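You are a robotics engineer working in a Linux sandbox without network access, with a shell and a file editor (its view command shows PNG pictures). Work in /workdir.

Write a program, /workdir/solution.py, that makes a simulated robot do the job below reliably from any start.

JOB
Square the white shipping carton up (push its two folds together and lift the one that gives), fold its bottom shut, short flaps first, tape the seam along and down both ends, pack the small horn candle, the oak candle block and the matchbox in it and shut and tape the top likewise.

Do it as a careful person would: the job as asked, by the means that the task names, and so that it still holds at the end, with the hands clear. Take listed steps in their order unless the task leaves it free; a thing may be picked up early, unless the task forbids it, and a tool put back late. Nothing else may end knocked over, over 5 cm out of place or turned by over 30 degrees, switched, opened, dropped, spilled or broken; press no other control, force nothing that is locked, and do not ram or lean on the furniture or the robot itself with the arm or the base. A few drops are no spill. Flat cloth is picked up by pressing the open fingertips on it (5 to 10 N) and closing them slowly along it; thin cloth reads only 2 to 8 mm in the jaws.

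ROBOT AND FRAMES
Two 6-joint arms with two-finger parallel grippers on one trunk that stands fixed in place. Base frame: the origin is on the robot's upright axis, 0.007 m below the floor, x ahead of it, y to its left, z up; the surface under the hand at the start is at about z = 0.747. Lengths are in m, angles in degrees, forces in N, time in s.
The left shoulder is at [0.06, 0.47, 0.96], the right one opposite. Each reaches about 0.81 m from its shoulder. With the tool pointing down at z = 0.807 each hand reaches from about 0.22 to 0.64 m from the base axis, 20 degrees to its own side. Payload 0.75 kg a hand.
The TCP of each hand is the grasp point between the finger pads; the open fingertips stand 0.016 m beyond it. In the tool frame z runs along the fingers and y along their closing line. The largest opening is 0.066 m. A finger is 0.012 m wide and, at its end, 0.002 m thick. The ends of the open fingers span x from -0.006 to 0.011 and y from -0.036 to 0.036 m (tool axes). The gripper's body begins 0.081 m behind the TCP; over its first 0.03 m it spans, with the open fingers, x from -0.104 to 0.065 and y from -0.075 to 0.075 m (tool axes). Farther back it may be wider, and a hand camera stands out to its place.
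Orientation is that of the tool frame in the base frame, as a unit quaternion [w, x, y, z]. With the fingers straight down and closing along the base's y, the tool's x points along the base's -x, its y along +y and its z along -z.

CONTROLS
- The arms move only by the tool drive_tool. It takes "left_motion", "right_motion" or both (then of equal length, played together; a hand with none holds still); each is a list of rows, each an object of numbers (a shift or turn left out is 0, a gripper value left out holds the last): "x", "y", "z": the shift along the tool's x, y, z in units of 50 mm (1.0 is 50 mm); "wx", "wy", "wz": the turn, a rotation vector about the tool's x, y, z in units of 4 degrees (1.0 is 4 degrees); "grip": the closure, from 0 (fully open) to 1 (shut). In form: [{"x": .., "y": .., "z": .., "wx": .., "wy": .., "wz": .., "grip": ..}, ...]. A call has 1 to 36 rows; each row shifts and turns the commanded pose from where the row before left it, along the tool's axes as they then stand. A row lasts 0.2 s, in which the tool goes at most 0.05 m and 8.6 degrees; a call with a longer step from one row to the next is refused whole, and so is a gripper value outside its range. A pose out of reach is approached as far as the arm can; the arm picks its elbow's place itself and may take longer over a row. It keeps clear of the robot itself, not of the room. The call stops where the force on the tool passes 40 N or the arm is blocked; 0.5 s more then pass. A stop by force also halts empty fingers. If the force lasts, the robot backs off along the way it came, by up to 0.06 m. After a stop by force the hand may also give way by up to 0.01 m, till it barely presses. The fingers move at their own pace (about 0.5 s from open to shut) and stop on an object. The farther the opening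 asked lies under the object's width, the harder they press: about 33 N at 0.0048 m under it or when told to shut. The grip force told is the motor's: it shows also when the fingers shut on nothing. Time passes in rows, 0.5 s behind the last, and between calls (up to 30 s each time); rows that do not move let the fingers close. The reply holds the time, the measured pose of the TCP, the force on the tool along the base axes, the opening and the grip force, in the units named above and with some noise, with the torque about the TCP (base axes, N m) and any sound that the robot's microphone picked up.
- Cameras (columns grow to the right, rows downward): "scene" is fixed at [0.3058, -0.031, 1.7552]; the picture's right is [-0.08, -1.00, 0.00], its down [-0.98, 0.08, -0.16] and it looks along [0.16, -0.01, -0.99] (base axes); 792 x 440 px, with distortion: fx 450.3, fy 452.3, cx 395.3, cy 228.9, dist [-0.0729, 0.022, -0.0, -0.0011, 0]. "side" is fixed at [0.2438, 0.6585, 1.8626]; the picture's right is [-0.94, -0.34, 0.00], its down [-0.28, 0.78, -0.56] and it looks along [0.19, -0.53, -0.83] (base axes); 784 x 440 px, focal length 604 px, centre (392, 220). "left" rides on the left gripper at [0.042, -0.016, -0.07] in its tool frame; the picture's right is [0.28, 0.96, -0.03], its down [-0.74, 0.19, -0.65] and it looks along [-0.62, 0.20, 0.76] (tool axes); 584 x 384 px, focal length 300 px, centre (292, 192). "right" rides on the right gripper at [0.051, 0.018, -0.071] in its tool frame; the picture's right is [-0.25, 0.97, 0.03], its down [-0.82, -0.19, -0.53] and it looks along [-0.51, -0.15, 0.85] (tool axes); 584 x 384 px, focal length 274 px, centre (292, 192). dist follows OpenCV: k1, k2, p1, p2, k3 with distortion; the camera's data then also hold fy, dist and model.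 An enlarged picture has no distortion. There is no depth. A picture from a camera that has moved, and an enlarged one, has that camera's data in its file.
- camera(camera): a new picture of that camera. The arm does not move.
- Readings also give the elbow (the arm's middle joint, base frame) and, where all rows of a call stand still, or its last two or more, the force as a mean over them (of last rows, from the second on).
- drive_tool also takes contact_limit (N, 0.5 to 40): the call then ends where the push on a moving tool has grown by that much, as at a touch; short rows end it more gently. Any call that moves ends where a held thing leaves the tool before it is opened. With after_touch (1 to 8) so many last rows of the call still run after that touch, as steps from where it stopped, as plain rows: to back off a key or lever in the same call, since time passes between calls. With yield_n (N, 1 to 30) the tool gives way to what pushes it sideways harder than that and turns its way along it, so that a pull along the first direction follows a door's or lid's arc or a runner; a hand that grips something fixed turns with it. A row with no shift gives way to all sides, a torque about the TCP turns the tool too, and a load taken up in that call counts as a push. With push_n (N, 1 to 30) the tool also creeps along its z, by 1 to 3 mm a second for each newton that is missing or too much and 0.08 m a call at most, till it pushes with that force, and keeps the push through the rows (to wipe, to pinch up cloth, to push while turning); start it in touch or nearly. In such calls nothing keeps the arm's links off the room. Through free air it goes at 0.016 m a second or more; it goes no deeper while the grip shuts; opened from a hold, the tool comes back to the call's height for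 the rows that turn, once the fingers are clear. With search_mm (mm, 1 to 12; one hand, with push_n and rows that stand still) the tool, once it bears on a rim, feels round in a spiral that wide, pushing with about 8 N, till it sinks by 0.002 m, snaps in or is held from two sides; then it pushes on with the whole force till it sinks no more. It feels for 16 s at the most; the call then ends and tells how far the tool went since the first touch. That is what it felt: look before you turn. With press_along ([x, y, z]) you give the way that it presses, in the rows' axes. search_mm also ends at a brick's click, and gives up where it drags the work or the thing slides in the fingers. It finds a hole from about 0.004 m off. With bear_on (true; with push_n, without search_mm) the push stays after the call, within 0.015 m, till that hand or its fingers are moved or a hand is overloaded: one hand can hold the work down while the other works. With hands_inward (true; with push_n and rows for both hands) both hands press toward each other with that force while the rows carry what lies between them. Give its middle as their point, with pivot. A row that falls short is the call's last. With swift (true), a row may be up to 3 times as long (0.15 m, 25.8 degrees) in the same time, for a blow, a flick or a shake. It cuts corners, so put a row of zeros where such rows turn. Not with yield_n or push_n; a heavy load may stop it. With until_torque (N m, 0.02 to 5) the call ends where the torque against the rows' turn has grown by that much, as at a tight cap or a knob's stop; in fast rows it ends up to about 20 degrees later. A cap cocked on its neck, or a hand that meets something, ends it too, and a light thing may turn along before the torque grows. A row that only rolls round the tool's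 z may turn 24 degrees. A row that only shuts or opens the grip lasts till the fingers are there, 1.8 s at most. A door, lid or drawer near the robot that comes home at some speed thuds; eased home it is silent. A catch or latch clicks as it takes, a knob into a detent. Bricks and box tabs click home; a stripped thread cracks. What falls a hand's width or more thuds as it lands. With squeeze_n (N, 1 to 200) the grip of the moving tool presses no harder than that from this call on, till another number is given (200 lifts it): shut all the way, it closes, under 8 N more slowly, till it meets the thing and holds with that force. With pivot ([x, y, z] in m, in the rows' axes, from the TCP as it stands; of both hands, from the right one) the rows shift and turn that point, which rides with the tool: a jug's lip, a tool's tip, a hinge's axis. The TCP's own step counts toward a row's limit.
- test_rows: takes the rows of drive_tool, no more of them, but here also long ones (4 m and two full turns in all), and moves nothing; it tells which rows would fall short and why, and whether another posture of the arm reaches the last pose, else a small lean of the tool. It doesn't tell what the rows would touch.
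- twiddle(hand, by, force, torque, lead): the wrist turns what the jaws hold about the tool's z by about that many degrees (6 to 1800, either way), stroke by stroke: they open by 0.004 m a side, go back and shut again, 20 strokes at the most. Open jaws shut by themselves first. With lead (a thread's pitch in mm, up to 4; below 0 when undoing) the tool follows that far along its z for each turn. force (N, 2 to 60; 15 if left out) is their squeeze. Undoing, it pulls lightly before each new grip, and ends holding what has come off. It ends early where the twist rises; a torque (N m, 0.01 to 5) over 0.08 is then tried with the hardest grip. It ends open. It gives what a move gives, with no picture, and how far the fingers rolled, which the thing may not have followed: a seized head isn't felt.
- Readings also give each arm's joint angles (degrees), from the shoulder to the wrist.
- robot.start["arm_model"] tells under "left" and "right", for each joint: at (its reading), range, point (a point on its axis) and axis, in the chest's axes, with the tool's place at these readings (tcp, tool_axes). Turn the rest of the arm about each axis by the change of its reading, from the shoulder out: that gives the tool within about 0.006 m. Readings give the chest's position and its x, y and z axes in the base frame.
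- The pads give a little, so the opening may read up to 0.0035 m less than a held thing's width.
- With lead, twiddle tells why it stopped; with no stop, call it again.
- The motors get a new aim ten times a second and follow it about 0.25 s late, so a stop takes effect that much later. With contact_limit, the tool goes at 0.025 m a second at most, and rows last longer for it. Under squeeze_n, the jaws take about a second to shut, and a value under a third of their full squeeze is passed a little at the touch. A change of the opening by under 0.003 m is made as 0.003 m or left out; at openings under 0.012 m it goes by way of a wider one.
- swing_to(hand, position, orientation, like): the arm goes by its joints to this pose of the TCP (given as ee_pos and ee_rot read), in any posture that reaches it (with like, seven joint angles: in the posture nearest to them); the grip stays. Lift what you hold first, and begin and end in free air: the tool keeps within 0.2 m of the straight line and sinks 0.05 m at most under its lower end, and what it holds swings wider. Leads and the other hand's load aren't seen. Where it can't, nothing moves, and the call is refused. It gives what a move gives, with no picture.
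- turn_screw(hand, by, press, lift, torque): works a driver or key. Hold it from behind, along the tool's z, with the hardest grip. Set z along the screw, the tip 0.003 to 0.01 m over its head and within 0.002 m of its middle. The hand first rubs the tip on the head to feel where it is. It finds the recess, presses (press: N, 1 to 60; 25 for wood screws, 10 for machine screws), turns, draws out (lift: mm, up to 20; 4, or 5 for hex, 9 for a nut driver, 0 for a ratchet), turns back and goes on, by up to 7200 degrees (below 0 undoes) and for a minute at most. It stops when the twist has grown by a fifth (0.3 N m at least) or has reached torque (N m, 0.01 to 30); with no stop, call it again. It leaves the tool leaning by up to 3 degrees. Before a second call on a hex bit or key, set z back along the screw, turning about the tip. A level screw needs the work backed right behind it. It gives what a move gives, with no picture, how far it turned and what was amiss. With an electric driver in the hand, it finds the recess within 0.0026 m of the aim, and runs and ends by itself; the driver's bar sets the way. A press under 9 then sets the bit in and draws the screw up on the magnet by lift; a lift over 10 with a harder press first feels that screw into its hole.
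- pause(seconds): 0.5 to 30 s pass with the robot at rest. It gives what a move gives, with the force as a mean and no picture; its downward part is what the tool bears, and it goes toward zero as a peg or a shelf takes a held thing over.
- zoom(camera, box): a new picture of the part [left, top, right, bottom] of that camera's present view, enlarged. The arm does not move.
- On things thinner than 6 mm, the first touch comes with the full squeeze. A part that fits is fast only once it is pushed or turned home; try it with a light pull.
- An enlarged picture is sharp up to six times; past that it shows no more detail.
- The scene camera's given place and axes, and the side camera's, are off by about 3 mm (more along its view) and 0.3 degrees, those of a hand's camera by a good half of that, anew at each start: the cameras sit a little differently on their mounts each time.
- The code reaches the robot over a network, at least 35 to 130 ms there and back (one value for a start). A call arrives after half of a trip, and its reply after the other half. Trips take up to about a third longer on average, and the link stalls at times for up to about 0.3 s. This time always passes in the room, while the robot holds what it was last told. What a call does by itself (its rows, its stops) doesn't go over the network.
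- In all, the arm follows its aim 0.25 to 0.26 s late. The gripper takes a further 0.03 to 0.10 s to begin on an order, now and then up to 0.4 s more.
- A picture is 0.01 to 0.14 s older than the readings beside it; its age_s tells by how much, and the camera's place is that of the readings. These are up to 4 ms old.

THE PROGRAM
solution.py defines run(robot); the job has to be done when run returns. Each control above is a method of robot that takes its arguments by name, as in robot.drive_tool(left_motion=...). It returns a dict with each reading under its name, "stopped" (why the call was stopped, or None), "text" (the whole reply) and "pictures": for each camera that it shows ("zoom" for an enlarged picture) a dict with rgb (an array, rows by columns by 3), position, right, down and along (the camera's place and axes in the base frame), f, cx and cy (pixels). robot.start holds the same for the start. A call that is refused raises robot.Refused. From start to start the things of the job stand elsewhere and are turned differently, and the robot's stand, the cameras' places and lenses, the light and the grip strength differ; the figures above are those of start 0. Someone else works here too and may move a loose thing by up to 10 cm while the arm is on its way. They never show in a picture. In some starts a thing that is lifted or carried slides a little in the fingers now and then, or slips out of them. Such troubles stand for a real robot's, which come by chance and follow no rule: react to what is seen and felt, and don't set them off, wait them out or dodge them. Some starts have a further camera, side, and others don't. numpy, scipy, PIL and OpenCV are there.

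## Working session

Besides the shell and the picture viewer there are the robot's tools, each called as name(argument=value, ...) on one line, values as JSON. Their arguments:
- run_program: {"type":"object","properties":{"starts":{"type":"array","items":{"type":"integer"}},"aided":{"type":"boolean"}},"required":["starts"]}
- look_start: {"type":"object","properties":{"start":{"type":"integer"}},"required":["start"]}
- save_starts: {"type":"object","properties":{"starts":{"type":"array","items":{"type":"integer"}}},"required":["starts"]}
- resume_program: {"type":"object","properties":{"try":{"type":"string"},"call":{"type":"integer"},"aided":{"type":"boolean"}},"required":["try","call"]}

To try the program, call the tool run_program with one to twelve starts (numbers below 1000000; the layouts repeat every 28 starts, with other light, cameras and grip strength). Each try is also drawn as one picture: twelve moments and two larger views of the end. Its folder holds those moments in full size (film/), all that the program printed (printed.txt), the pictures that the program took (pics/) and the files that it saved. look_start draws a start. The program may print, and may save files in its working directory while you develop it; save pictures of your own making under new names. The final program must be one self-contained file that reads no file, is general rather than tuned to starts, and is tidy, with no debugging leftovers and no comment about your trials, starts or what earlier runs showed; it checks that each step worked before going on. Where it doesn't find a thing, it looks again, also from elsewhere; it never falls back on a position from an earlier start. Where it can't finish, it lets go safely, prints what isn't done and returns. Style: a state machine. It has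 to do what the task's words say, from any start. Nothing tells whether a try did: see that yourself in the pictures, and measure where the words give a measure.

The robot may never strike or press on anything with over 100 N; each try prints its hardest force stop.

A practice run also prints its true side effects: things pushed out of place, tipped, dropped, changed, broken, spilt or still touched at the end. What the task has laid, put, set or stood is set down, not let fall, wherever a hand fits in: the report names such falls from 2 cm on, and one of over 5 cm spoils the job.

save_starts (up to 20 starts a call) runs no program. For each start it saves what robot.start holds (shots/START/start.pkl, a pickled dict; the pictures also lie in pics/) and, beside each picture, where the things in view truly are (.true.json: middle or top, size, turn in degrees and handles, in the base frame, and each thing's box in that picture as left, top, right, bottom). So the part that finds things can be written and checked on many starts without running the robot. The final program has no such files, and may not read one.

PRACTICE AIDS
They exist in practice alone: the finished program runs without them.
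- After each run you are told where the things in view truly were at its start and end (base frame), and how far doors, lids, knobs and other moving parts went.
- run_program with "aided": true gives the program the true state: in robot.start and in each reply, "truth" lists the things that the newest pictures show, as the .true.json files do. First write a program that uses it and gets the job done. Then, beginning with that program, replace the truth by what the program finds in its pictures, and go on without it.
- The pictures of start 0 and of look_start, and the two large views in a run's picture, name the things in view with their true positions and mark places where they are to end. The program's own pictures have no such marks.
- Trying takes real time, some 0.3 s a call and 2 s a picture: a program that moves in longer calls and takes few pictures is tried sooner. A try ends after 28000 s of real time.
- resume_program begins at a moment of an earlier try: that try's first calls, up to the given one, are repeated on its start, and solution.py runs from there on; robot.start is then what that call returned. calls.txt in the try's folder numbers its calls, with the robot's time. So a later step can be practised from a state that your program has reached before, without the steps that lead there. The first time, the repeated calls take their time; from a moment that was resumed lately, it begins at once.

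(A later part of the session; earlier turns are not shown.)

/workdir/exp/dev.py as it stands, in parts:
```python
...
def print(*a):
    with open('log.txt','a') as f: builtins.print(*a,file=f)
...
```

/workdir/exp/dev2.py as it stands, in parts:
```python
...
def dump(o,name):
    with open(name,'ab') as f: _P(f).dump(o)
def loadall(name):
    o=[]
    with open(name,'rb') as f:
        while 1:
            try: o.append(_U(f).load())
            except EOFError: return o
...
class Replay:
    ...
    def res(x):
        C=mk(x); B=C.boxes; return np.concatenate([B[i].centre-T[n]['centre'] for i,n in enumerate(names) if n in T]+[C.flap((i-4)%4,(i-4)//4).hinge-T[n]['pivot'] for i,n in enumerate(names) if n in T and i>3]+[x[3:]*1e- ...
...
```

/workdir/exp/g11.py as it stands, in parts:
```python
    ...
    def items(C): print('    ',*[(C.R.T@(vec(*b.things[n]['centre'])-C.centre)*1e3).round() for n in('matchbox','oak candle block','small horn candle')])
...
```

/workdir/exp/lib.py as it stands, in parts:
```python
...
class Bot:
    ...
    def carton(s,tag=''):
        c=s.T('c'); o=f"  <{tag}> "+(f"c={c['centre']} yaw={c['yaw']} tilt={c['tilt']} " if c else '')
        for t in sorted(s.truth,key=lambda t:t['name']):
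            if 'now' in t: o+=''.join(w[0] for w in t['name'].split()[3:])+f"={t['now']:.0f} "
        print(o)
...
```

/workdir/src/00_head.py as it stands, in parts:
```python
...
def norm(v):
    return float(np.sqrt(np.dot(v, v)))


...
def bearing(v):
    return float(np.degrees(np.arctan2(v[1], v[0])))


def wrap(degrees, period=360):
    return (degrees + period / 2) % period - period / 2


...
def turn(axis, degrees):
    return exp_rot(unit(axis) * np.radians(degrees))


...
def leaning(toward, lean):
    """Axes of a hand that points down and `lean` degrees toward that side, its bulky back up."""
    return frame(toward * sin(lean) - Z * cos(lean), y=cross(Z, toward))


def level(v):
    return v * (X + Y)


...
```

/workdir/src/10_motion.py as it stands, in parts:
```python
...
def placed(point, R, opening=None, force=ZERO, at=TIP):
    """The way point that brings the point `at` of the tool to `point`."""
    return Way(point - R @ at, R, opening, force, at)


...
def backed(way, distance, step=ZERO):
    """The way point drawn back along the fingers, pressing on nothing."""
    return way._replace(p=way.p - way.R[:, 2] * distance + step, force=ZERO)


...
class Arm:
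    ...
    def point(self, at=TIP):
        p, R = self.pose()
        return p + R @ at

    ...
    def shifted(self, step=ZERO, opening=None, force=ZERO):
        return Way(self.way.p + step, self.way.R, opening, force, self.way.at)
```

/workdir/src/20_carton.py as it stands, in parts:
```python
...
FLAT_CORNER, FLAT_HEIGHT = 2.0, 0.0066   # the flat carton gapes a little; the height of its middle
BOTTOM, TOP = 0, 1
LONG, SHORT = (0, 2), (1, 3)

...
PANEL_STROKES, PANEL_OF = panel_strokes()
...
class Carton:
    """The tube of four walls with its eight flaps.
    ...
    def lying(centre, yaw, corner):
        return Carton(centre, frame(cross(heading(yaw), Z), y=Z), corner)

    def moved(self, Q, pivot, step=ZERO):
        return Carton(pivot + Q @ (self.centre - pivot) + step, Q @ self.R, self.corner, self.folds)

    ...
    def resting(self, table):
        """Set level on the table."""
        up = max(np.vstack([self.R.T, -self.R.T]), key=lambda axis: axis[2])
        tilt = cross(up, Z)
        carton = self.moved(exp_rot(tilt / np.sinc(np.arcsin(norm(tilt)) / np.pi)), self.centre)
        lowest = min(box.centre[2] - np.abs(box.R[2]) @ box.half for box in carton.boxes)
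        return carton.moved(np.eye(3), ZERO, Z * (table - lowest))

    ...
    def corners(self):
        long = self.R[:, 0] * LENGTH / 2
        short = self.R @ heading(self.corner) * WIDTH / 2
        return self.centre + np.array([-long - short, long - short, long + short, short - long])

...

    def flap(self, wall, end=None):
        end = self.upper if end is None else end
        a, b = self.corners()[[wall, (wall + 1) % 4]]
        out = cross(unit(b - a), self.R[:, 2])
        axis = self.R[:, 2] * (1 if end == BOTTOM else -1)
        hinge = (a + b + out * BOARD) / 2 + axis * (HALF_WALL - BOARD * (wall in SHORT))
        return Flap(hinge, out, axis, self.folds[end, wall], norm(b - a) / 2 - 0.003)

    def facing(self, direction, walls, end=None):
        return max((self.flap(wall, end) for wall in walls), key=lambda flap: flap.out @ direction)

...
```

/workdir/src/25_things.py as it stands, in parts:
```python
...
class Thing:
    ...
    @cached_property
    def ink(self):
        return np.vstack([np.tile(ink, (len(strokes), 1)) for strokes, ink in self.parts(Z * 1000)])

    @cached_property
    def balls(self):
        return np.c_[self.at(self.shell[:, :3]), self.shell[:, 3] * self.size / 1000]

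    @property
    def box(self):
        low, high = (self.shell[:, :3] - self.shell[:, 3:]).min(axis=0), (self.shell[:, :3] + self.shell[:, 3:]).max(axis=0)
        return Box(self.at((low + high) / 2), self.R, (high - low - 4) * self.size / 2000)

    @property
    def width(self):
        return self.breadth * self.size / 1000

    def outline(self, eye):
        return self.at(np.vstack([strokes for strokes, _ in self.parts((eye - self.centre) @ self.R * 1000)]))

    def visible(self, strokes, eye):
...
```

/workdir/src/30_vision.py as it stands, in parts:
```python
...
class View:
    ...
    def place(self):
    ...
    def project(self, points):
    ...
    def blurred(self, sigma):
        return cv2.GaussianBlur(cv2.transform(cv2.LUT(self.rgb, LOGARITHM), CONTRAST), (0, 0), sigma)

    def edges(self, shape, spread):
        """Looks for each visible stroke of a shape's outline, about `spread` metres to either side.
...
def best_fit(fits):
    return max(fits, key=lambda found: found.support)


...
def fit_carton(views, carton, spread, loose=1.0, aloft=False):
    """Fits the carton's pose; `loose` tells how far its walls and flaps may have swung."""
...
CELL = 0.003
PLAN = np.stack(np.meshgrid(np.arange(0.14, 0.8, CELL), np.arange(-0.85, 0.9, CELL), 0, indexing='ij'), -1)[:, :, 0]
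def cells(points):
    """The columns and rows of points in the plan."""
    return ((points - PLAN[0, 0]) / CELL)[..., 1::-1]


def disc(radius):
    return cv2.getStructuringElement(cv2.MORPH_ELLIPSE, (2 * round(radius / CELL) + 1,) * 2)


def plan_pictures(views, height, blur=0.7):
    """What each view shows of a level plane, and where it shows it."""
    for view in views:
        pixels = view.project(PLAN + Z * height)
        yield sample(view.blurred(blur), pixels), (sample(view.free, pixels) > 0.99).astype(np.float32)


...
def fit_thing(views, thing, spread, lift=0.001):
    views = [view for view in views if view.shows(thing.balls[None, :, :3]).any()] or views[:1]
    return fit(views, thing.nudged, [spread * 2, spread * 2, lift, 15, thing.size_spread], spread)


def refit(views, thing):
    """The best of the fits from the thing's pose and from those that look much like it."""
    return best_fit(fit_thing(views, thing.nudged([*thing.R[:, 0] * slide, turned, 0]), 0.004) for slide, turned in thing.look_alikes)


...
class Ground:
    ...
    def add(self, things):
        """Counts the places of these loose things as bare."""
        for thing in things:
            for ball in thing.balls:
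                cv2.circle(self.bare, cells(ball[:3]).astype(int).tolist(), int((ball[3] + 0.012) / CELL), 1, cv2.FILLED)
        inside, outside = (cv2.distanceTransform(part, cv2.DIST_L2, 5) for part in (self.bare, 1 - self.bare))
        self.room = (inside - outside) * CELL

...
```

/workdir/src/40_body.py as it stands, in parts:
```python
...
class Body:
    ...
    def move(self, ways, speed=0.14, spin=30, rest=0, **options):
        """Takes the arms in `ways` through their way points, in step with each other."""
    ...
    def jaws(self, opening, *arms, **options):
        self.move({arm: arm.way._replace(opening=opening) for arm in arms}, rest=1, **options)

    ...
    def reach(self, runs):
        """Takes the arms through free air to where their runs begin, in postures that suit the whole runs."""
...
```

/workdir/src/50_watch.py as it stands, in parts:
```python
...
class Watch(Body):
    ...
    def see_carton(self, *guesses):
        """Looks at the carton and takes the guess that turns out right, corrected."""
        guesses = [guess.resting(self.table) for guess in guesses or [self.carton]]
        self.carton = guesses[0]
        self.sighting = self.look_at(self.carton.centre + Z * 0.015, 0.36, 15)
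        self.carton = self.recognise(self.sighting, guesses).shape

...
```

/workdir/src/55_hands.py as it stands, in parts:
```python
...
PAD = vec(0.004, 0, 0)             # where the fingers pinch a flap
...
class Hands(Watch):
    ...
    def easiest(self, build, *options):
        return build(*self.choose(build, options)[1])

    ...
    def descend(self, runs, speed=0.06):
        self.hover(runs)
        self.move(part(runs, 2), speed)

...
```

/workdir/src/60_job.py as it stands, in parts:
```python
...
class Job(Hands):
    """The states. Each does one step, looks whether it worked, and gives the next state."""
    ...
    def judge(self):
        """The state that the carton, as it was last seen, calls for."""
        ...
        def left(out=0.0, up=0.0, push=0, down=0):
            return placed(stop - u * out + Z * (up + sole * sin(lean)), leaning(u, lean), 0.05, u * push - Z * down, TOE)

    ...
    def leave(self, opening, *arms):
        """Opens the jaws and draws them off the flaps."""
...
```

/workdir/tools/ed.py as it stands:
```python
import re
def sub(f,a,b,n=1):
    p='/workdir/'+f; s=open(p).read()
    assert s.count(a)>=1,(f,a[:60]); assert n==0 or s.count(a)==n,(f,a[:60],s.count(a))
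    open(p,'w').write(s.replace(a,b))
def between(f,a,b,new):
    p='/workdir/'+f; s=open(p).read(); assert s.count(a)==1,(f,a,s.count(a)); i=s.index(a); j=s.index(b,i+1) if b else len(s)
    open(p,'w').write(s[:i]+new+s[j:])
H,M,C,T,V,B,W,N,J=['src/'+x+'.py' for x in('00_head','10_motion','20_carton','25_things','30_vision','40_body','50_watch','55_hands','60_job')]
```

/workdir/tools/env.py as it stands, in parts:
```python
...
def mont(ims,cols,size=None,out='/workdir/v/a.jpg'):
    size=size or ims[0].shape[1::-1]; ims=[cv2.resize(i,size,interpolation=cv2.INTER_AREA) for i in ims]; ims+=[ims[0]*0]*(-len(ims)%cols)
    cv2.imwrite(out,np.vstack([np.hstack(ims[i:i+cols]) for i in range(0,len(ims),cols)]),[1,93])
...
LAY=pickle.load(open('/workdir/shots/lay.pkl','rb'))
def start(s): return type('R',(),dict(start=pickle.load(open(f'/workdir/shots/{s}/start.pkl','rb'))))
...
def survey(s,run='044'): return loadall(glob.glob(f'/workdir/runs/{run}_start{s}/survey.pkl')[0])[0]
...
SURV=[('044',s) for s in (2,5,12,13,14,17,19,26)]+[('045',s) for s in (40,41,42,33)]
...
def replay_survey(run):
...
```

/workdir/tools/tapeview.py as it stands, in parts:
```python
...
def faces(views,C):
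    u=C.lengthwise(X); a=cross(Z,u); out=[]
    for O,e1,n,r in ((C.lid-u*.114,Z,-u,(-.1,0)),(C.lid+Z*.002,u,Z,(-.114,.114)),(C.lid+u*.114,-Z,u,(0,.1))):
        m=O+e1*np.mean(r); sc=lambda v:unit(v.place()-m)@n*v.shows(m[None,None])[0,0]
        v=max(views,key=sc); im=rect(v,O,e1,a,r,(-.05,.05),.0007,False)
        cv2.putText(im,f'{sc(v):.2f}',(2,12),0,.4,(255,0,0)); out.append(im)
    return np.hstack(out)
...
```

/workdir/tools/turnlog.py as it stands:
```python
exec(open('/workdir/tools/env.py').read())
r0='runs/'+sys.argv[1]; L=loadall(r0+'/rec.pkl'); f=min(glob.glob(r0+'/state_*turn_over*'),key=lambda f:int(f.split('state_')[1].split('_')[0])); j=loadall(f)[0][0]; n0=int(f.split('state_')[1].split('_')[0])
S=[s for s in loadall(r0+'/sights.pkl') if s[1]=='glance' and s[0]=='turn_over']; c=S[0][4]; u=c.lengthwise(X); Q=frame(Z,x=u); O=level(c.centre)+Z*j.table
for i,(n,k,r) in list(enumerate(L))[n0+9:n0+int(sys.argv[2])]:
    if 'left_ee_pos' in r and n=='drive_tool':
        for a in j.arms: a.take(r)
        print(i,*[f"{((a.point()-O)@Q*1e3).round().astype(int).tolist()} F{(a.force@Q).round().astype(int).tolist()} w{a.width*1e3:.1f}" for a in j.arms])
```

resume_program(try="053_start115", call=411, aided=true)

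```text
start 115: the program ran to its end; ended at 736 s after 33 calls; force stops 0; side effects: none; picture: runs/056_start115/film.png
truly, at the start (base frame, m): white shipping carton middle [0.401, -0.091, 0.747], turned -67.0 degrees; small horn candle middle [0.372, 0.076, 0.759], turned 115.0 degrees; white shipping carton inside top [0.36, -0.109, 0.824], turned -67.0 degrees; oak candle block middle [0.522, 0.054, 0.764], turned -68.0 degrees; matchbox middle [0.597, -0.052, 0.757], turned 46.0 degrees; white shipping carton left wall middle [0.388, -0.059, 0.754], turned to 2.0 degrees (shut 90.0, open 0.0); white shipping carton left top flap middle [0.466, -0.026, 0.754], turned to 0.0 degrees (shut 90.0, open 0.0); white shipping carton left bottom flap middle [0.309, -0.092, 0.754], turned to 0.0 degrees (shut 90.0, open 0.0); folded blue t-shirt middle [0.405, 0.274, 0.777], turned -85.0 degrees; white shipping carton front top flap middle [0.483, -0.057, 0.747], turned to 0.0 degrees (shut 90.0, open 0.0); white shipping carton back bottom flap middle [0.377, -0.264, 0.757], turned to 0.0 degrees (shut 90.0, open 0.0); folded blue t-shirt middle [0.414, 0.279, 0.756], turned -88.0 degrees; white shipping carton front bottom flap middle [0.319, -0.126, 0.747], turned to 0.0 degrees (shut 90.0, open 0.0); white shipping carton back wall middle [0.459, -0.23, 0.757], turned to 178.0 degrees (shut 90.0, open 0.0); white shipping carton back top flap middle [0.541, -0.196, 0.757], turned to 0.0 degrees (shut 90.0, open 0.0); blue t-shirt middle [0.682, 0.283, 0.777], its own corners (two of the hem, then the upper outer ends) [[0.76, 0.293, 0.747], [0.689, 0.28, 0.747], [0.626, 0.378, 0.747], [0.741, 0.21, 0.747]], the middle of its top edge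 [0.597, 0.3, 0.751], 20% lying open
truly, at the end (base frame, m): white shipping carton middle [0.417, 0.01, 0.798], turned -54.0 degrees; small horn candle middle [0.46, 0.574, 0.759], turned 90.0 degrees; white shipping carton inside top [0.355, -0.035, 0.753], turned -54.0 degrees; oak candle block middle [0.496, 0.683, 0.764], turned -90.0 degrees; matchbox middle [0.642, 0.513, 0.757], turned -3.0 degrees; white shipping carton back top flap middle [0.296, -0.085, 0.887], turned to -1.3 degrees (shut 90.0, open 0.0); white shipping carton left top flap middle [0.292, 0.053, 0.883], turned to 0.7 degrees (shut 90.0, open 0.0); white shipping carton front top flap middle [0.415, 0.009, 0.887], turned to 3.6 degrees (shut 90.0, open 0.0); white shipping carton right top flap middle [0.422, -0.128, 0.883], turned to 0.1 degrees (shut 90.0, open 0.0); white shipping carton back wall middle [0.296, -0.085, 0.798], turned to 92.6 degrees (shut 90.0, open 0.0); white shipping carton left wall middle [0.292, 0.053, 0.798], turned to 87.4 degrees (shut 90.0, open 0.0); white shipping carton right wall middle [0.422, -0.128, 0.798], turned to 87.4 degrees (shut 90.0, open 0.0); white shipping carton left bottom flap middle [0.315, 0.023, 0.751], turned to 90.0 degrees (shut 90.0, open 0.0); white shipping carton back bottom flap middle [0.327, -0.063, 0.748], turned to 90.3 degrees (shut 90.0, open 0.0); white shipping carton right bottom flap middle [0.399, -0.098, 0.751], turned to 90.0 degrees (shut 90.0, open 0.0); white shipping carton front bottom flap middle [0.386, -0.012, 0.748], turned to 90.2 degrees (shut 90.0, open 0.0)
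truly, parts that move: white shipping carton left wall turns from 90 (shut) to 0 (open) degrees: 2 at the start, 2 to 87.5 on the way, 87.4 at the end; white shipping carton left top flap turns from 90 (shut) to 0 (open) degrees: 0 at the start, -0.4 to 2.5 on the way, 0.7 at the end; white shipping carton left bottom flap turns from 90 (shut) to 0 (open) degrees: 0 at the start, 0 to 90.2 on the way, 90 at the end; white shipping carton front top flap turns from 90 (shut) to 0 (open) degrees: 0 at the start, 0 to 14.5 on the way, 3.6 at the end; white shipping carton back bottom flap turns from 90 (shut) to 0 (open) degrees: 0 at the start, 0 to 90.3 on the way, 90.3 at the end; white shipping carton front bottom flap turns from 90 (shut) to 0 (open) degrees: 0 at the start, 0 to 90.3 on the way, 90.2 at the end; white shipping carton back wall turns from 90 (shut) to 0 (open) degrees: 178 at the start, 92.5 to 178 on the way, 92.6 at the end; white shipping carton back top flap turns from 90 (shut) to 0 (open) degrees: 0 at the start, -12 to 0.1 on the way, -1.3 at the end
```

```bash
cd /workdir && tail -4 runs/056_start115/log.txt | cut -c1-160; python3 tools/turnlog.py 056_start115 23
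```

```text
3 t679 turn_over
33 t735  see [359 -35 798] y-54 th87 [90 90 90 90  4  0 -1  1] 0.11/236 d[80 -8  1] r[ 0  0 36] c8 f[ 6 10 -8  4]
33 t735 END
13 [-126, 72, 30] F[-5, 1, 5] w17.9 [0, 56, 198] F[0, 3, 4] w59.9
14 [-88, 71, 16] F[-18, 5, 8] w17.4 [5, 30, 180] F[0, 7, 18] w59.9
15 [-87, 66, 16] F[-11, 1, 5] w5.0 [6, 31, 180] F[1, 8, 18] w59.9
16 [-85, 69, 17] F[-8, 0, 4] w3.4 [4, 9, 263] F[0, 0, -5] w59.9
17 [-85, 69, 17] F[-6, 1, 4] w3.4 [206, -239, 258] F[4, 6, 3] w59.9
18 [-85, 72, 65] F[6, -2, -8] w3.4 [206, -239, 258] F[4, 7, 3] w59.9
19 [-17, -68, 252] F[12, -10, -5] w3.1 [206, -239, 258] F[4, 7, 4] w59.9
20 [-26, -39, 271] F[11, -9, -6] w3.1 [206, -239, 258] F[5, 7, 4] w59.9
21 [-70, -61, 174] F[7, -6, -1] w3.9 [206, -239, 258] F[4, 8, 3] w59.9
22 [-70, -62, 173] F[8, -6, 0] w3.6 [206, -239, 258] F[4, 8, 3] w59.9
23 [-71, -59, 174] F[-2, 1, 0] w19.6 [206, -239, 258] F[4, 7, 2] w59.9
24 [-99, -71, 262] F[1, 1, -6] w19.6 [206, -239, 258] F[4, 8, 3] w59.9
25 [-37, -157, 388] F[0, -2, -4] w65.8 [206, -239, 258] F[4, 8, 2] w59.9
```

```bash
cd /workdir && ls runs/056_start115/film; sed -n '20,27p' runs/056_start115/calls.txt | cut -c1-80; python3 - <<'E'
import cv2,glob,numpy as np
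F=sorted(glob.glob('/workdir/runs/056_start115/film/*'))
im=[cv2.imread(f) for f in F[:12]]; print(im[0].shape)
h,w=im[0].shape[:2]
im=[cv2.resize(i[h//8:h*7//8,w//5:w*4//5],(330,300)) for i in im[3:11]]
cv2.imwrite('/workdir/v/a.jpg',np.vstack([np.hstack(im[:4]),np.hstack(im[4:])]))
E
```

```text
00_676s.png
01_676s.png
02_676s.png
03_712s.png
04_712s.png
05_712s.png
06_712s.png
07_712s.png
08_712s.png
09_736s.png
10_736s.png
11_736s.png
20 26.3 s camera
21 31.4 s drive_tool
22 32.6 s pause
23 32.7 s camera
24 36.6 s drive_tool
25 37.7 s pause
26 37.8 s camera
27 44.3 s drive_tool
(400, 640, 3)
```

View /workdir/v/a.jpg

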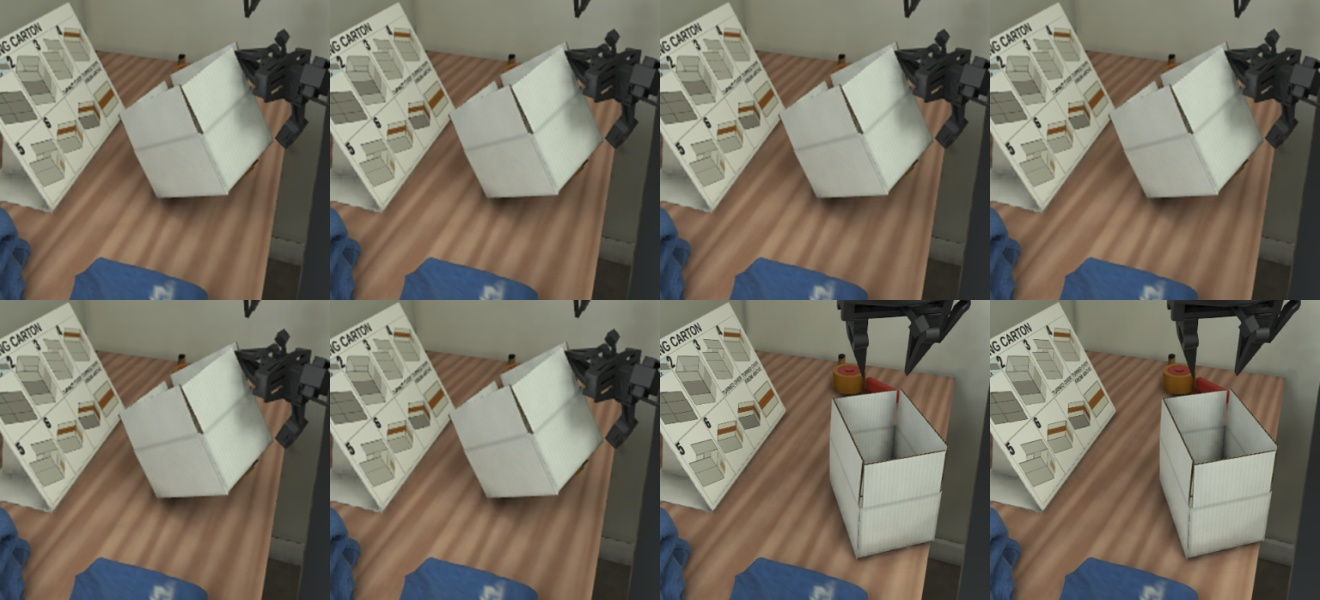

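```bash
cd /workdir && cat > /tmp/e.py <<'E'
exec(open('/workdir/tools/ed.py').read())
between(J,"        self.jaws(0.02, left)\n","        self.see_carton(goal)\n        return self.judge()\n\n    # -- packing",'''        self.carton, left.busy = goal, True

        def steadying(farther, end, lean):
            way = placed(goal.facing(-Y, LONG).point(0.05, 0) + u * farther, leaning(u * end, lean * -end), 0.05, at=PAD)
            return {right: [backed(way, 0.09), backed(way, 0.05), way], left: [left.way] * 3}

        runs = {right: self.easiest(steadying, (0.06, 0.03), (1, -1), (0, -12, 12, -24))[right]}
        self.reach(runs)
        self.descend(runs)
        self.jaws(0, right, squeeze_n=200)
        self.jaws(0.014, left)
        self.move({left: [left.shifted(Z * 0.025 - u * 0.03), left.shifted(Z * 0.08 - u * 0.04)]}, 0.06)
        left.busy = False
        self.leave(0.03, right)
''')
between(V,"def find_flat(","def fit_thing(",'''def whiteness(views, height):
    """How white a level plane looks in the views, from -0.4 to 0.4."""
    total, weight = np.zeros(PLAN.shape[:2], np.float32), 0.3
    for colours, shown in plan_pictures(views, height):
        white = colours @ Carton.ink
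        if shown.sum() > 2000:
            low, high = np.percentile(white[shown > 0], [15, 93])
            total += shown * np.clip((white - low) / max(high - low, 0.3) - 0.55, -0.4, 0.4)
            weight = weight + shown
    return total / weight


def find_carton(views, carton, table):
    """The two ways round in which the carton, slid over the table, best fills the whitest patch."""
    white = np.min([whiteness(views, height) for height in (table + 0.01, 2 * carton.centre[2] - table)], axis=0)
    reachable = (PLAN[..., 0] > 0.28) & (PLAN[..., 0] < 0.62) & (np.abs(PLAN[..., 1]) < 0.45)
    found = []
    for yaw in range(0, 360, 5):
        spots = ((carton.faces[0].reshape(-1, 3) - carton.centre) @ turn(Z, -yaw))[:, 1::-1] / CELL + 95.5
        inside = cv2.fillConvexPoly(np.zeros((191, 191), np.uint8), cv2.convexHull(spots.astype(np.int32)), 1)
        around = cv2.dilate(inside, disc(0.04)) - inside
        score = cv2.filter2D(white, -1, inside / inside.sum() - 0.8 * around / around.sum()) * reachable
        step = PLAN.reshape(-1, 3)[score.argmax()] - level(carton.centre)
        found.append((score.max(), carton.moved(turn(Z, yaw), carton.centre, step)))
    best = np.argmax([score for score, _ in found])
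    return [found[best][1], found[best - 36][1]]


def find_flat(views, table):
    return find_carton(views, Carton.lying(Z * (table + FLAT_HEIGHT), 0, FLAT_CORNER), table)


''')
E
python3 /tmp/e.py; cat > /tmp/a.py <<'E'
exec(open('/workdir/tools/env.py').read())
by={}; res={}; t0=time.time()
for r in ['053_start114','053_start117','053_start120','053_start129','055_start115','056_start115']:
    for i,(st,k,vs,g,T,f,t) in enumerate(loadall('runs/'+r+'/sights.pkl')):
        if T is None or k!='see' or r[:3]=='055' and i>0 or abs(T.resting(t).centre[2]-T.centre[2])>.01: continue
        key=(st,T.upper if abs(T.R[2,2])>.9 else 'side'); F=fit_carton(vs,T,.02); by.setdefault(key,[]).append(round(F.support,2))
        G=best_fit(fit_carton(vs,c,.02) for c in find_carton(vs,T.resting(t).moved(turn(Z,37),T.centre),t))
        ok=norm(G.shape.centre-T.centre)<.008
        res.setdefault(key,[]).append('ok' if ok else f'BAD{G.support:.2f}')
for k in by: print(k,*by[k],*res[k])
print(time.time()-t0)
E
python3 /tmp/a.py
```

```text
('recover', 'side') 0.82 ok
('align', 'side') 0.82 0.82 0.8 0.82 ok ok ok ok
('open_up', 'side') 0.84 0.79 0.74 0.8 ok ok ok ok
('stand_up', 0) 0.76 0.73 0.66 0.79 BAD0.17 BAD0.31 BAD0.13 BAD0.19
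('square', 0) 0.77 0.73 0.65 0.75 BAD0.23 BAD0.23 BAD0.20 ok
('fold_short', 0) 0.68 0.74 0.71 0.6 0.69 BAD0.26 BAD0.18 BAD0.14 BAD0.08 ok
('fold_long', 0) 0.67 0.62 0.67 0.58 0.65 0.58 0.69 0.63 BAD0.08 BAD0.26 BAD0.11 BAD0.24 ok BAD0.04 BAD0.11 BAD0.12
('tape', 0) 0.45 0.45 0.36 0.46 BAD0.29 BAD0.14 BAD0.06 BAD0.08
('turn_over', 1) 0.75 0.68 0.68 0.66 0.65 0.66 0.65 0.65 0.65 0.66 0.66 0.78 ok BAD0.15 BAD0.16 BAD0.26 BAD0.28 BAD0.28 BAD0.27 ok ok ok ok ok
('flare', 1) 0.72 0.71 0.68 0.66 0.69 0.7 BAD0.23 BAD0.21 BAD0.03 BAD0.11 BAD0.25 ok
('pack', 1) 0.72 0.72 0.7 0.64 0.74 0.74 0.73 0.66 BAD0.20 BAD0.10 BAD0.06 BAD0.04 BAD0.20 BAD0.33 ok BAD0.17
('fold_short', 1) 0.65 0.64 ok BAD0.25
('fold_long', 1) 0.68 0.63 0.62 0.5 BAD0.11 ok BAD0.21 ok
('tape', 1) 0.42 0.5 ok ok
('recover', 0) 0.44 0.45 0.47 0.47 BAD0.12 BAD0.09 BAD0.13 BAD0.14
('recover', 1) 0.67 0.66 ok ok
97.94442558288574
```

```bash
cd /workdir && cat > /tmp/p.py <<'E'
exec(open('/workdir/tools/env.py').read())
D=[]
for r in ['053_start114','053_start117','053_start120','053_start129','055_start115','056_start115']:
    seen=set()
    for i,(st,k,vs,g,T,f,t) in enumerate(loadall('runs/'+r+'/sights.pkl')):
        if T is None or k!='see' or r[:3]=='055' and i>3 or abs(T.resting(t).centre[2]-T.centre[2])>.01: continue
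        key=(st,T.upper if abs(T.R[2,2])>.9 else 'side')
        if key not in seen: D.append((r[-3:],key,vs,T.resting(t),t))
        seen.add(key)
dump(D,'/tmp/D.pkl')
last=None
for r,key,vs,T,t in D:
    if r==last or key[1]=='side': continue
    last=r; o=[]
    for v in vs:
        v.place(); m=cv2.fillConvexPoly(np.zeros(v.free.shape,np.uint8),cv2.convexHull(v.project(T.faces[0].reshape(-1,3)).astype(np.int32)),1)
        w=v.blurred(2)@[0,1,1]; ring=(cv2.dilate(m,np.ones((41,41)))>m)&(v.free>0); ins=(m>0)&(v.free>0)
        o.append(f"{np.percentile(w[ins],[10,50,80]).round(2)}/{np.percentile(w[ring],[30,60]).round(2)}")
    print(r,*o)
E
rm -f /tmp/D.pkl; python3 /tmp/p.py
```

```text
114 [0.03 0.11 0.17]/[0.65 0.82] [0.18 0.2  0.29]/[0.75 0.98] [0.18 0.23 0.3 ]/[0.23 1.  ] [0.19 0.32 0.34]/[0.04 0.22]
117 [0.17 0.23 0.3 ]/[0.22 0.96] [0.16 0.18 0.25]/[1.01 1.13] [0.07 0.09 0.16]/[0.24 1.  ] [0.14 0.17 0.36]/[1.08 1.16]
120 [0.17 0.25 0.33]/[0.59 0.8 ] [0.09 0.13 0.25]/[0.75 0.83] [0.21 0.23 0.28]/[0.23 0.27] [0.1  0.14 0.21]/[0.06 0.71]
129 [-0.01  0.1   0.19]/[0.62 0.89] [0.19 0.22 0.31]/[0.98 1.08] [0.08 0.11 0.14]/[0.09 0.89] [0.08 0.13 0.33]/[0.9  0.97]
115 [0.02 0.06 0.08]/[0.51 0.55] [0.09 0.13 0.17]/[0.22 0.61] [-0.02  0.01  0.05]/[0.52 0.59] [-0.1  -0.07 -0.03]/[0.46 0.5 ]
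```

```bash
cd /workdir && cat > /tmp/e.py <<'E'
exec(open('/workdir/tools/ed.py').read())
between(V,"def whiteness(","def fit_thing(",'''def peaks(scores, yaws, symmetry, apart):
    """The spots of the plan and the yaws with the best scores, each somewhat apart from those before."""
    while True:
        best, *spot = np.unravel_index(scores.argmax(), scores.shape)
        centre = PLAN[tuple(spot)]
        yield centre, yaws[best]
        distance = np.linalg.norm(PLAN - centre, axis=2)
        scores[:, distance < 0.04] *= 0.9
        scores[(np.abs(wrap(yaws - yaws[best], symmetry)) < apart)[:, None, None] & (distance < 0.015)] = 0


def paleness(views, height):
    """How much paler than the wood a level plane looks, from -1 to 0.4."""
    total, weight = np.zeros(PLAN.shape[:2], np.float32), 0.3
    for colours, shown in plan_pictures(views, height):
        tint = np.abs(colours @ [0, 1, 1])
        if shown.sum() > 2000:
            total += shown * np.clip(1.6 - 3 * tint / max(0.5, np.percentile(tint[shown > 0], 85)), -1, 0.4)
            weight = weight + shown
    return total / weight


def carton_places(views, carton, table):
    """The carton slid to where it best fills a pale patch, the likeliest places first."""
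    pale = np.min([paleness(views, height) for height in np.linspace(table + 0.008, 2 * carton.centre[2] - table, 3)], axis=0)
    yaws, scores = np.arange(0, 360, 5), []
    for yaw in yaws:
        spots = ((carton.faces[0].reshape(-1, 3) - carton.centre) @ turn(Z, -yaw))[:, 1::-1] / CELL + 95.5
        inside = cv2.fillConvexPoly(np.zeros((191, 191), np.uint8), cv2.convexHull(spots.astype(np.int32)), 1)
        around = cv2.dilate(inside, disc(0.04)) - inside
        scores.append(cv2.filter2D(pale, -1, inside / inside.sum() - 0.5 * around / around.sum()))
    reachable = (PLAN[..., 0] > 0.28) & (PLAN[..., 0] < 0.6) & (np.abs(PLAN[..., 1]) < 0.4)
    for centre, yaw in peaks(np.array(scores) * reachable, yaws, 360, 16):
        yield carton.moved(turn(Z, yaw), carton.centre, centre - level(carton.centre))


def find_flat(views, table):
    """The two ways round in which the flat carton may lie."""
    flat = next(carton_places(views, Carton.lying(Z * (table + FLAT_HEIGHT), 0, FLAT_CORNER), table))
    return [flat, flat.moved(turn(Z, 180), flat.centre)]


''')
between(V,"    scores *= region\n","    return best_fit(found)\n\n\ndef plan_tints",'''    found = []
    for centre, yaw in itertools.islice(peaks(scores * region, yaws, kind.symmetry, 46), 60):
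        rough = fit_thing(views, kind(centre + Z * table, turn(Z, yaw)), 0.006)
        found.append(refit(views, rough.shape) if rough.support > 0.3 else rough)
        if found[-1].support > kind.sure:
            break
''')
E
python3 /tmp/e.py; cat > /tmp/a.py <<'E'
exec(open('/workdir/tools/env.py').read())
res={}; t0=time.time()
for r,key,vs,T,t in loadall('/tmp/D.pkl')[0]:
    bad=0
    for i,c in zip(range(12),carton_places(vs,T.moved(turn(Z,37),T.centre),t)):
        G=fit_carton(vs,c,.02)
        if norm(G.shape.centre-T.centre)<.008 and abs(G.shape.R[:,0]@T.R[:,0])>.99: break
        bad=max(bad,G.support)
    else: i='X'
    res.setdefault(key,[]).append(f'{i}'+(f'({bad:.2f})' if bad else ''))
for k in res: print(k,*res[k])
print(time.time()-t0)
for run,s in SURV:
    b=survey(s,run); print(s,[round(1e3*norm(level(find_flat(v,.742)[0].centre-b.carton.centre))) for v in (b.survey[:len(b.stands)+2],b.survey)],end='; ')
for s in range(28):
    j=Job(start(s)); O,u,a=LAY[s]['flat']; f=find_flat(j.survey,.742)[0]; print(round(1e3*norm(level(f.centre-O-u*.185))),round(wrap(bearing(u)-bearing(f.R[:,0]),180)),end=', ')
E
python3 /tmp/a.py
```

```text
('recover', 'side') 0 0
('align', 'side') 0 0 0 0
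('open_up', 'side') 0 0 1(0.18) 1(0.20)
('stand_up', 0) 0 0 0 0
('square', 0) 0 0 2(0.11) 0
('fold_short', 0) 0 0 1(0.09) 0
('fold_long', 0) 0 1(0.19) 1(0.11) 0
('tape', 0) X(0.12) X(0.25) X(0.28) 8(0.17)
('turn_over', 1) 0 0 0 0
('flare', 1) 3(0.15) 0
('pack', 1) 0 0
('fold_short', 1) 0 0
('fold_long', 1) 0 0
('tape', 1) X(0.20) 0
('recover', 0) X(0.24) 11(0.19)
('recover', 1) 0
('turn_over', 'side') 0
52.89364838600159Traceback (most recent call last):
  File "/tmp/a.py", line 14, in <module>
    b=survey(s,run); print(s,[round(1e3*norm(level(find_flat(v,.742)[0].centre-b.carton.centre))) for v in (b.survey[:len(b.stands)+2],b.survey)],end='; ')
                                                                                                            ^^^^^^^^
AttributeError: 'tuple' object has no attribute 'survey'
```

```bash
cd /workdir && python3 - <<'E'
exec(open('/workdir/tools/ed.py').read())
sub(V,"""    yaws, scores = np.arange(0, 360, 5), []
""","""    if carton.shut:
        pale = cv2.morphologyEx(pale, cv2.MORPH_CLOSE, disc(0.04))
    yaws, scores = np.arange(0, 360, 5), []
""")
sub(V,"""    pale = np.min([paleness(views, height) for height in np.linspace(table + 0.008, 2 * carton.centre[2] - table, 3)], axis=0)
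    if carton.shut:
        pale = cv2.morphologyEx(pale, cv2.MORPH_CLOSE, disc(0.04))
""","""    pale = np.min([paleness(views, height, 0.032 * carton.shut)
                   for height in np.linspace(table + 0.008, 2 * carton.centre[2] - table, 3)[int(carton.shut):]], axis=0)
""")
sub(V,'''def paleness(views, height):
    """How much paler than the wood a level plane looks, from -1 to 0.4."""''','''def paleness(views, height, stripe):
    """How much paler than the wood a level plane looks, from -1 to 0.4, but for stripes of this half width."""''')
sub(V,"tint = np.abs(colours @ [0, 1, 1])","tint = cv2.morphologyEx(np.abs(colours @ [0, 1, 1]), cv2.MORPH_OPEN, disc(stripe))")
sub(C,"""    def flap(self, wall, end=None):""","""    @property
    def shut(self):
        return self.folds[self.upper].min() > 80

    def flap(self, wall, end=None):""")
s=open('/tmp/a.py').read().replace("    bad=0\n","    bad=0\n    if not T.shut: continue\n")
s=s[:s.index('for run,s in SURV')]+'''for r in ('053_start114','053_start115','053_start139','053_start129'):
    b=replay_survey(r); print([round(1e3*norm(level(find_flat(v,.742)[0].centre-b.carton.centre))) for v in (b.survey[:len(b.stands)+2],b.survey)],end='; ')
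'''+s[s.index('for s in range(28)'):]
open('/tmp/a.py','w').write(s)
E
python3 /tmp/a.py
```

```text
('tape', 0) X(0.16) X(0.17) X(0.30) 3(0.10)
('tape', 1) 0
('recover', 0) X(0.16) 2(0.11)
16.4291512966156
[5, 3]; [2, 3]; [1, 1]; [2, 5]; 3 0, 1 2, 8 -3, 1 -2, 5 -1, 2 -3, 7 0, 3 1, 10 0, 2 -2, 1 -1, 7 -1, 5 1, 6 2, 4 -1, 2 3, 4 -1, 6 2, 18 2, 16 2, 12 2, 3 -1, 5 0, 27 6, 11 -3, 5 0, 13 1, 7 1, 
```

```bash
cd /workdir && cat > /tmp/c.py <<'E'
exec(open('/workdir/tools/env.py').read())
S={}
for r,key,vs,T,t in loadall('/tmp/D.pkl')[0]:
    if not T.shut: continue
    c=fit_carton(vs,T,.004).shape
    for v in vs:
        v.place(); idx,n,seen,st=v.edges(c,.001); res=np.sum((v.project(c.faces[0][idx]).mean(1)-seen)*n,1)
        for i,s,e in zip(idx,st,res):
            p=PANEL_OF[i]; lv=PANEL_STROKES[i,:,2].mean(); kind='wall' if p<4 else 'upflap' if p//4-1==c.upper else 'lowflap'
            if p<4 and c.upper==TOP: lv=-lv
            S.setdefault((kind,'LS'[p%2],'hi' if lv>.999 else 'lo' if lv<-.999 else 'side'),[]).append(s/(1+(e/.6)**4/30))
for k,v in sorted(S.items()): print(*k,len(v),round(np.mean(v),2),end=' | ')
E
python3 /tmp/c.py
```

```text
lowflap L hi 82 0.9 | lowflap L side 67 0.89 | lowflap S hi 57 0.87 | lowflap S side 64 0.89 | upflap L hi 362 0.01 | upflap L lo 382 0.56 | upflap L side 262 0.58 | upflap S lo 194 0.43 | wall L hi 120 0.19 | wall L lo 16 0.73 | wall L side 86 0.57 | wall S hi 100 0.09 | wall S lo 13 0.58 | wall S side 100 0.52 | 
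```

```bash
cd /workdir && python3 - <<'E'
exec(open('/workdir/tools/ed.py').read())
between(C,"        level = PANEL_STROKES","        seen[seen] =",'''        height = PANEL_STROKES[:, :, 2].mean(axis=1)
        on_wall = PANEL_OF < 4
        end = np.where(on_wall, height < 0, PANEL_OF // 4 - 1)
        unbent = (np.where(on_wall, np.abs(height), -height) > 0.999) & (np.abs(self.folds[end, PANEL_OF % 4]) < 35)
        covered = (np.where(on_wall, np.abs(height), height) > 0.999) & (self.folds.min(axis=1)[end] > 80)
        seen = (np.sum(self.faces[1] * rays, axis=1) > 0.15) & ~unbent & ~covered
''')
E
python3 /tmp/p.py >/dev/null; python3 - <<'E'
s=open('/tmp/a.py').read(); s=s[:s.index("for r in ('053")]; exec(s)
E
```

```text
('tape', 0) X(0.17) X(0.23) X(0.22) 3(0.10)
('tape', 1) 0
('recover', 0) X(0.16) 2(0.10)
18.42562246322632
```

```bash
cd /workdir && cat > /tmp/c.py <<'E'
exec(open('/workdir/tools/env.py').read())
ims=[]
for r,key,vs,T,t in loadall('/tmp/D.pkl')[0]:
    if key!=('tape',0): continue
    print(r,round(fit_carton(vs,T,.02).support,2),[(*((c.centre-T.centre)[:2]*1e3).round().astype(int).tolist(),round(wrap(bearing(c.R[:,0])-bearing(T.R[:,0]),180))) for i,c in zip(range(4),carton_places(vs,T,t))])
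    if len(ims)<6:
      for h in(.008,.09,2*(T.centre[2]-t)):
        p=paleness(vs,t+h,.032); im=cv2.cvtColor(((p+1)*180).astype(np.uint8),8); cv2.polylines(im,[cells(T.corners()).astype(np.int32)],1,(0,0,255)); ims.append(im[10:170,175:335])
mont(ims,6)
E
python3 /tmp/c.py
```

```text
114 0.63 [(-114, 135, -70), (-126, 39, -80), (-126, -6, -50), (-117, 135, -65)]
117 0.61 [(190, -66, 55), (145, -135, -30), (172, -165, -55), (142, -90, 80)]
120 0.47 [(188, 427, -90), (176, 388, -80), (188, 427, 90), (176, 388, -80)]
129 0.65 [(-23, 32, 45), (-23, 32, 45), (13, 14, 20), (-59, 50, 55)]
```

View /workdir/v/a.jpg

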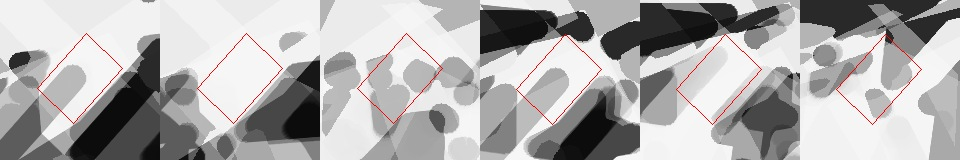

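```bash
cd /workdir && python3 - <<'E'
exec(open('/workdir/tools/ed.py').read())
sub(V,'''def paleness(views, height, stripe):
    """How much paler than the wood a level plane looks, from -1 to 0.4, but for stripes of this half width."""''','''def paleness(views, height):
    """How much paler than the wood a level plane looks, from -1 to 0.4."""''')
sub(V,"tint = cv2.morphologyEx(np.abs(colours @ [0, 1, 1]), cv2.MORPH_OPEN, disc(stripe))","tint = np.abs(colours @ [0, 1, 1])")
between(V,"    pale = np.min([paleness","        around = cv2.dilate(inside",'''    heights = np.linspace(2 * carton.centre[2] - table, table + 0.008, 1 if carton.shut else 3)
    pale = np.min([paleness(views, height) for height in heights], axis=0)
    points = np.vstack([carton.flap(1).hinge, carton.flap(3).hinge, *carton.faces[0]]) - carton.centre
    yaws, scores = np.arange(0, 360, 5), []
    for yaw in yaws:
        spots = ((points @ turn(Z, -yaw))[:, 1::-1] / CELL + 95.5).astype(np.int32)
        inside = cv2.fillConvexPoly(np.zeros((191, 191), np.uint8), cv2.convexHull(spots), 1)
        if carton.shut:
            cv2.line(inside, *spots[:2].tolist(), 0, round(TAPE_WIDTH / CELL))
''')
sub(C,"BOTTOM, TOP = 0, 1\n","TAPE_WIDTH = 0.048\nBOTTOM, TOP = 0, 1\n")
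E
python3 - <<'E'
s=open('/tmp/a.py').read(); s=s[:s.index("for r in ('053")]; exec(s)
E
```

```text
('tape', 0) X(0.19) X(0.17) X(0.16) X(0.13)
('tape', 1) 0
('recover', 0) X(0.18) X(0.11)
22.020960330963135
```

```bash
cd /workdir && cat > /tmp/c.py <<'E'
exec(open('/workdir/tools/env.py').read())
ims=[]
for r,key,vs,T,t in loadall('/tmp/D.pkl')[0]:
    if key!=('tape',0): continue
    print(r,[(*((c.centre-T.centre)[:2]*1e3).round().astype(int).tolist(),round(wrap(bearing(c.R[:,0])-bearing(T.R[:,0]),180))) for i,c in zip(range(3),carton_places(vs,T,t))])
    p=paleness(vs,2*T.centre[2]-t); im=cv2.cvtColor(((p+1)*180).astype(np.uint8),8); cv2.polylines(im,[cells(T.corners()).astype(np.int32)],1,(0,0,255)); ims.append(im[10:190,165:345])
mont(ims,4)
E
python3 /tmp/c.py
```

```text
114 [(-126, -9, 10), (-126, -129, 10), (192, 369, 15)]
117 [(157, -93, -70), (190, -36, -90), (61, -312, -35)]
120 [(107, -203, 40), (155, -203, 40), (131, -236, 15)]
129 [(-2, -286, -45), (190, -217, -5), (163, -247, -20)]
```

View /workdir/v/a.jpg

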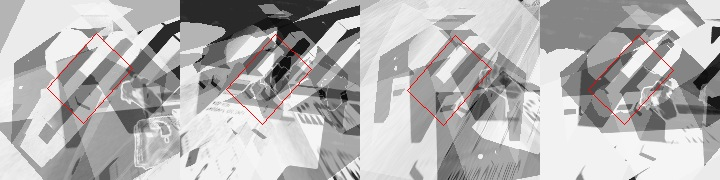

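```bash
cd /workdir && python3 - <<'E'
exec(open('/workdir/tools/ed.py').read())
sub(V,"np.linspace(2 * carton.centre[2] - table, table + 0.008, 1 if carton.shut else 3)","np.linspace(carton.faces[0][PANEL_OF < 4, :, 2].max(), table + 0.008, 1 if carton.shut else 3)")
E
python3 - <<'E'
s=open('/tmp/a.py').read().replace("    if not T.shut: continue\n",""); exec(s)
E
```

```text
('recover', 'side') 0 0
('align', 'side') 0 0 0 0
('open_up', 'side') 0 0 1(0.18) 1(0.20)
('stand_up', 0) 0 0 0 0
('square', 0) 0 0 0 3(0.18)
('fold_short', 0) 0 0 0 0
('fold_long', 0) 0 0 0 0
('tape', 0) 0 0 0 0
('turn_over', 1) 0 0 0 0
('flare', 1) 2(0.16) 0
('pack', 1) 0 0
('fold_short', 1) 0 0
('fold_long', 1) 0 0
('tape', 1) 0 0
('recover', 0) 0 0
('recover', 1) 0
('turn_over', 'side') 0
42.817190170288086
[5, 3]; [2, 3]; [1, 1]; [2, 5]; 3 0, 1 2, 8 -3, 1 -2, 5 -1, 2 -3, 7 0, 3 1, 10 0, 2 -2, 1 -1, 7 -1, 5 1, 6 2, 4 -1, 2 3, 4 -1, 6 2, 18 2, 16 2, 12 2, 3 -1, 5 0, 27 6, 11 -3, 5 0, 13 1, 7 1, 
```

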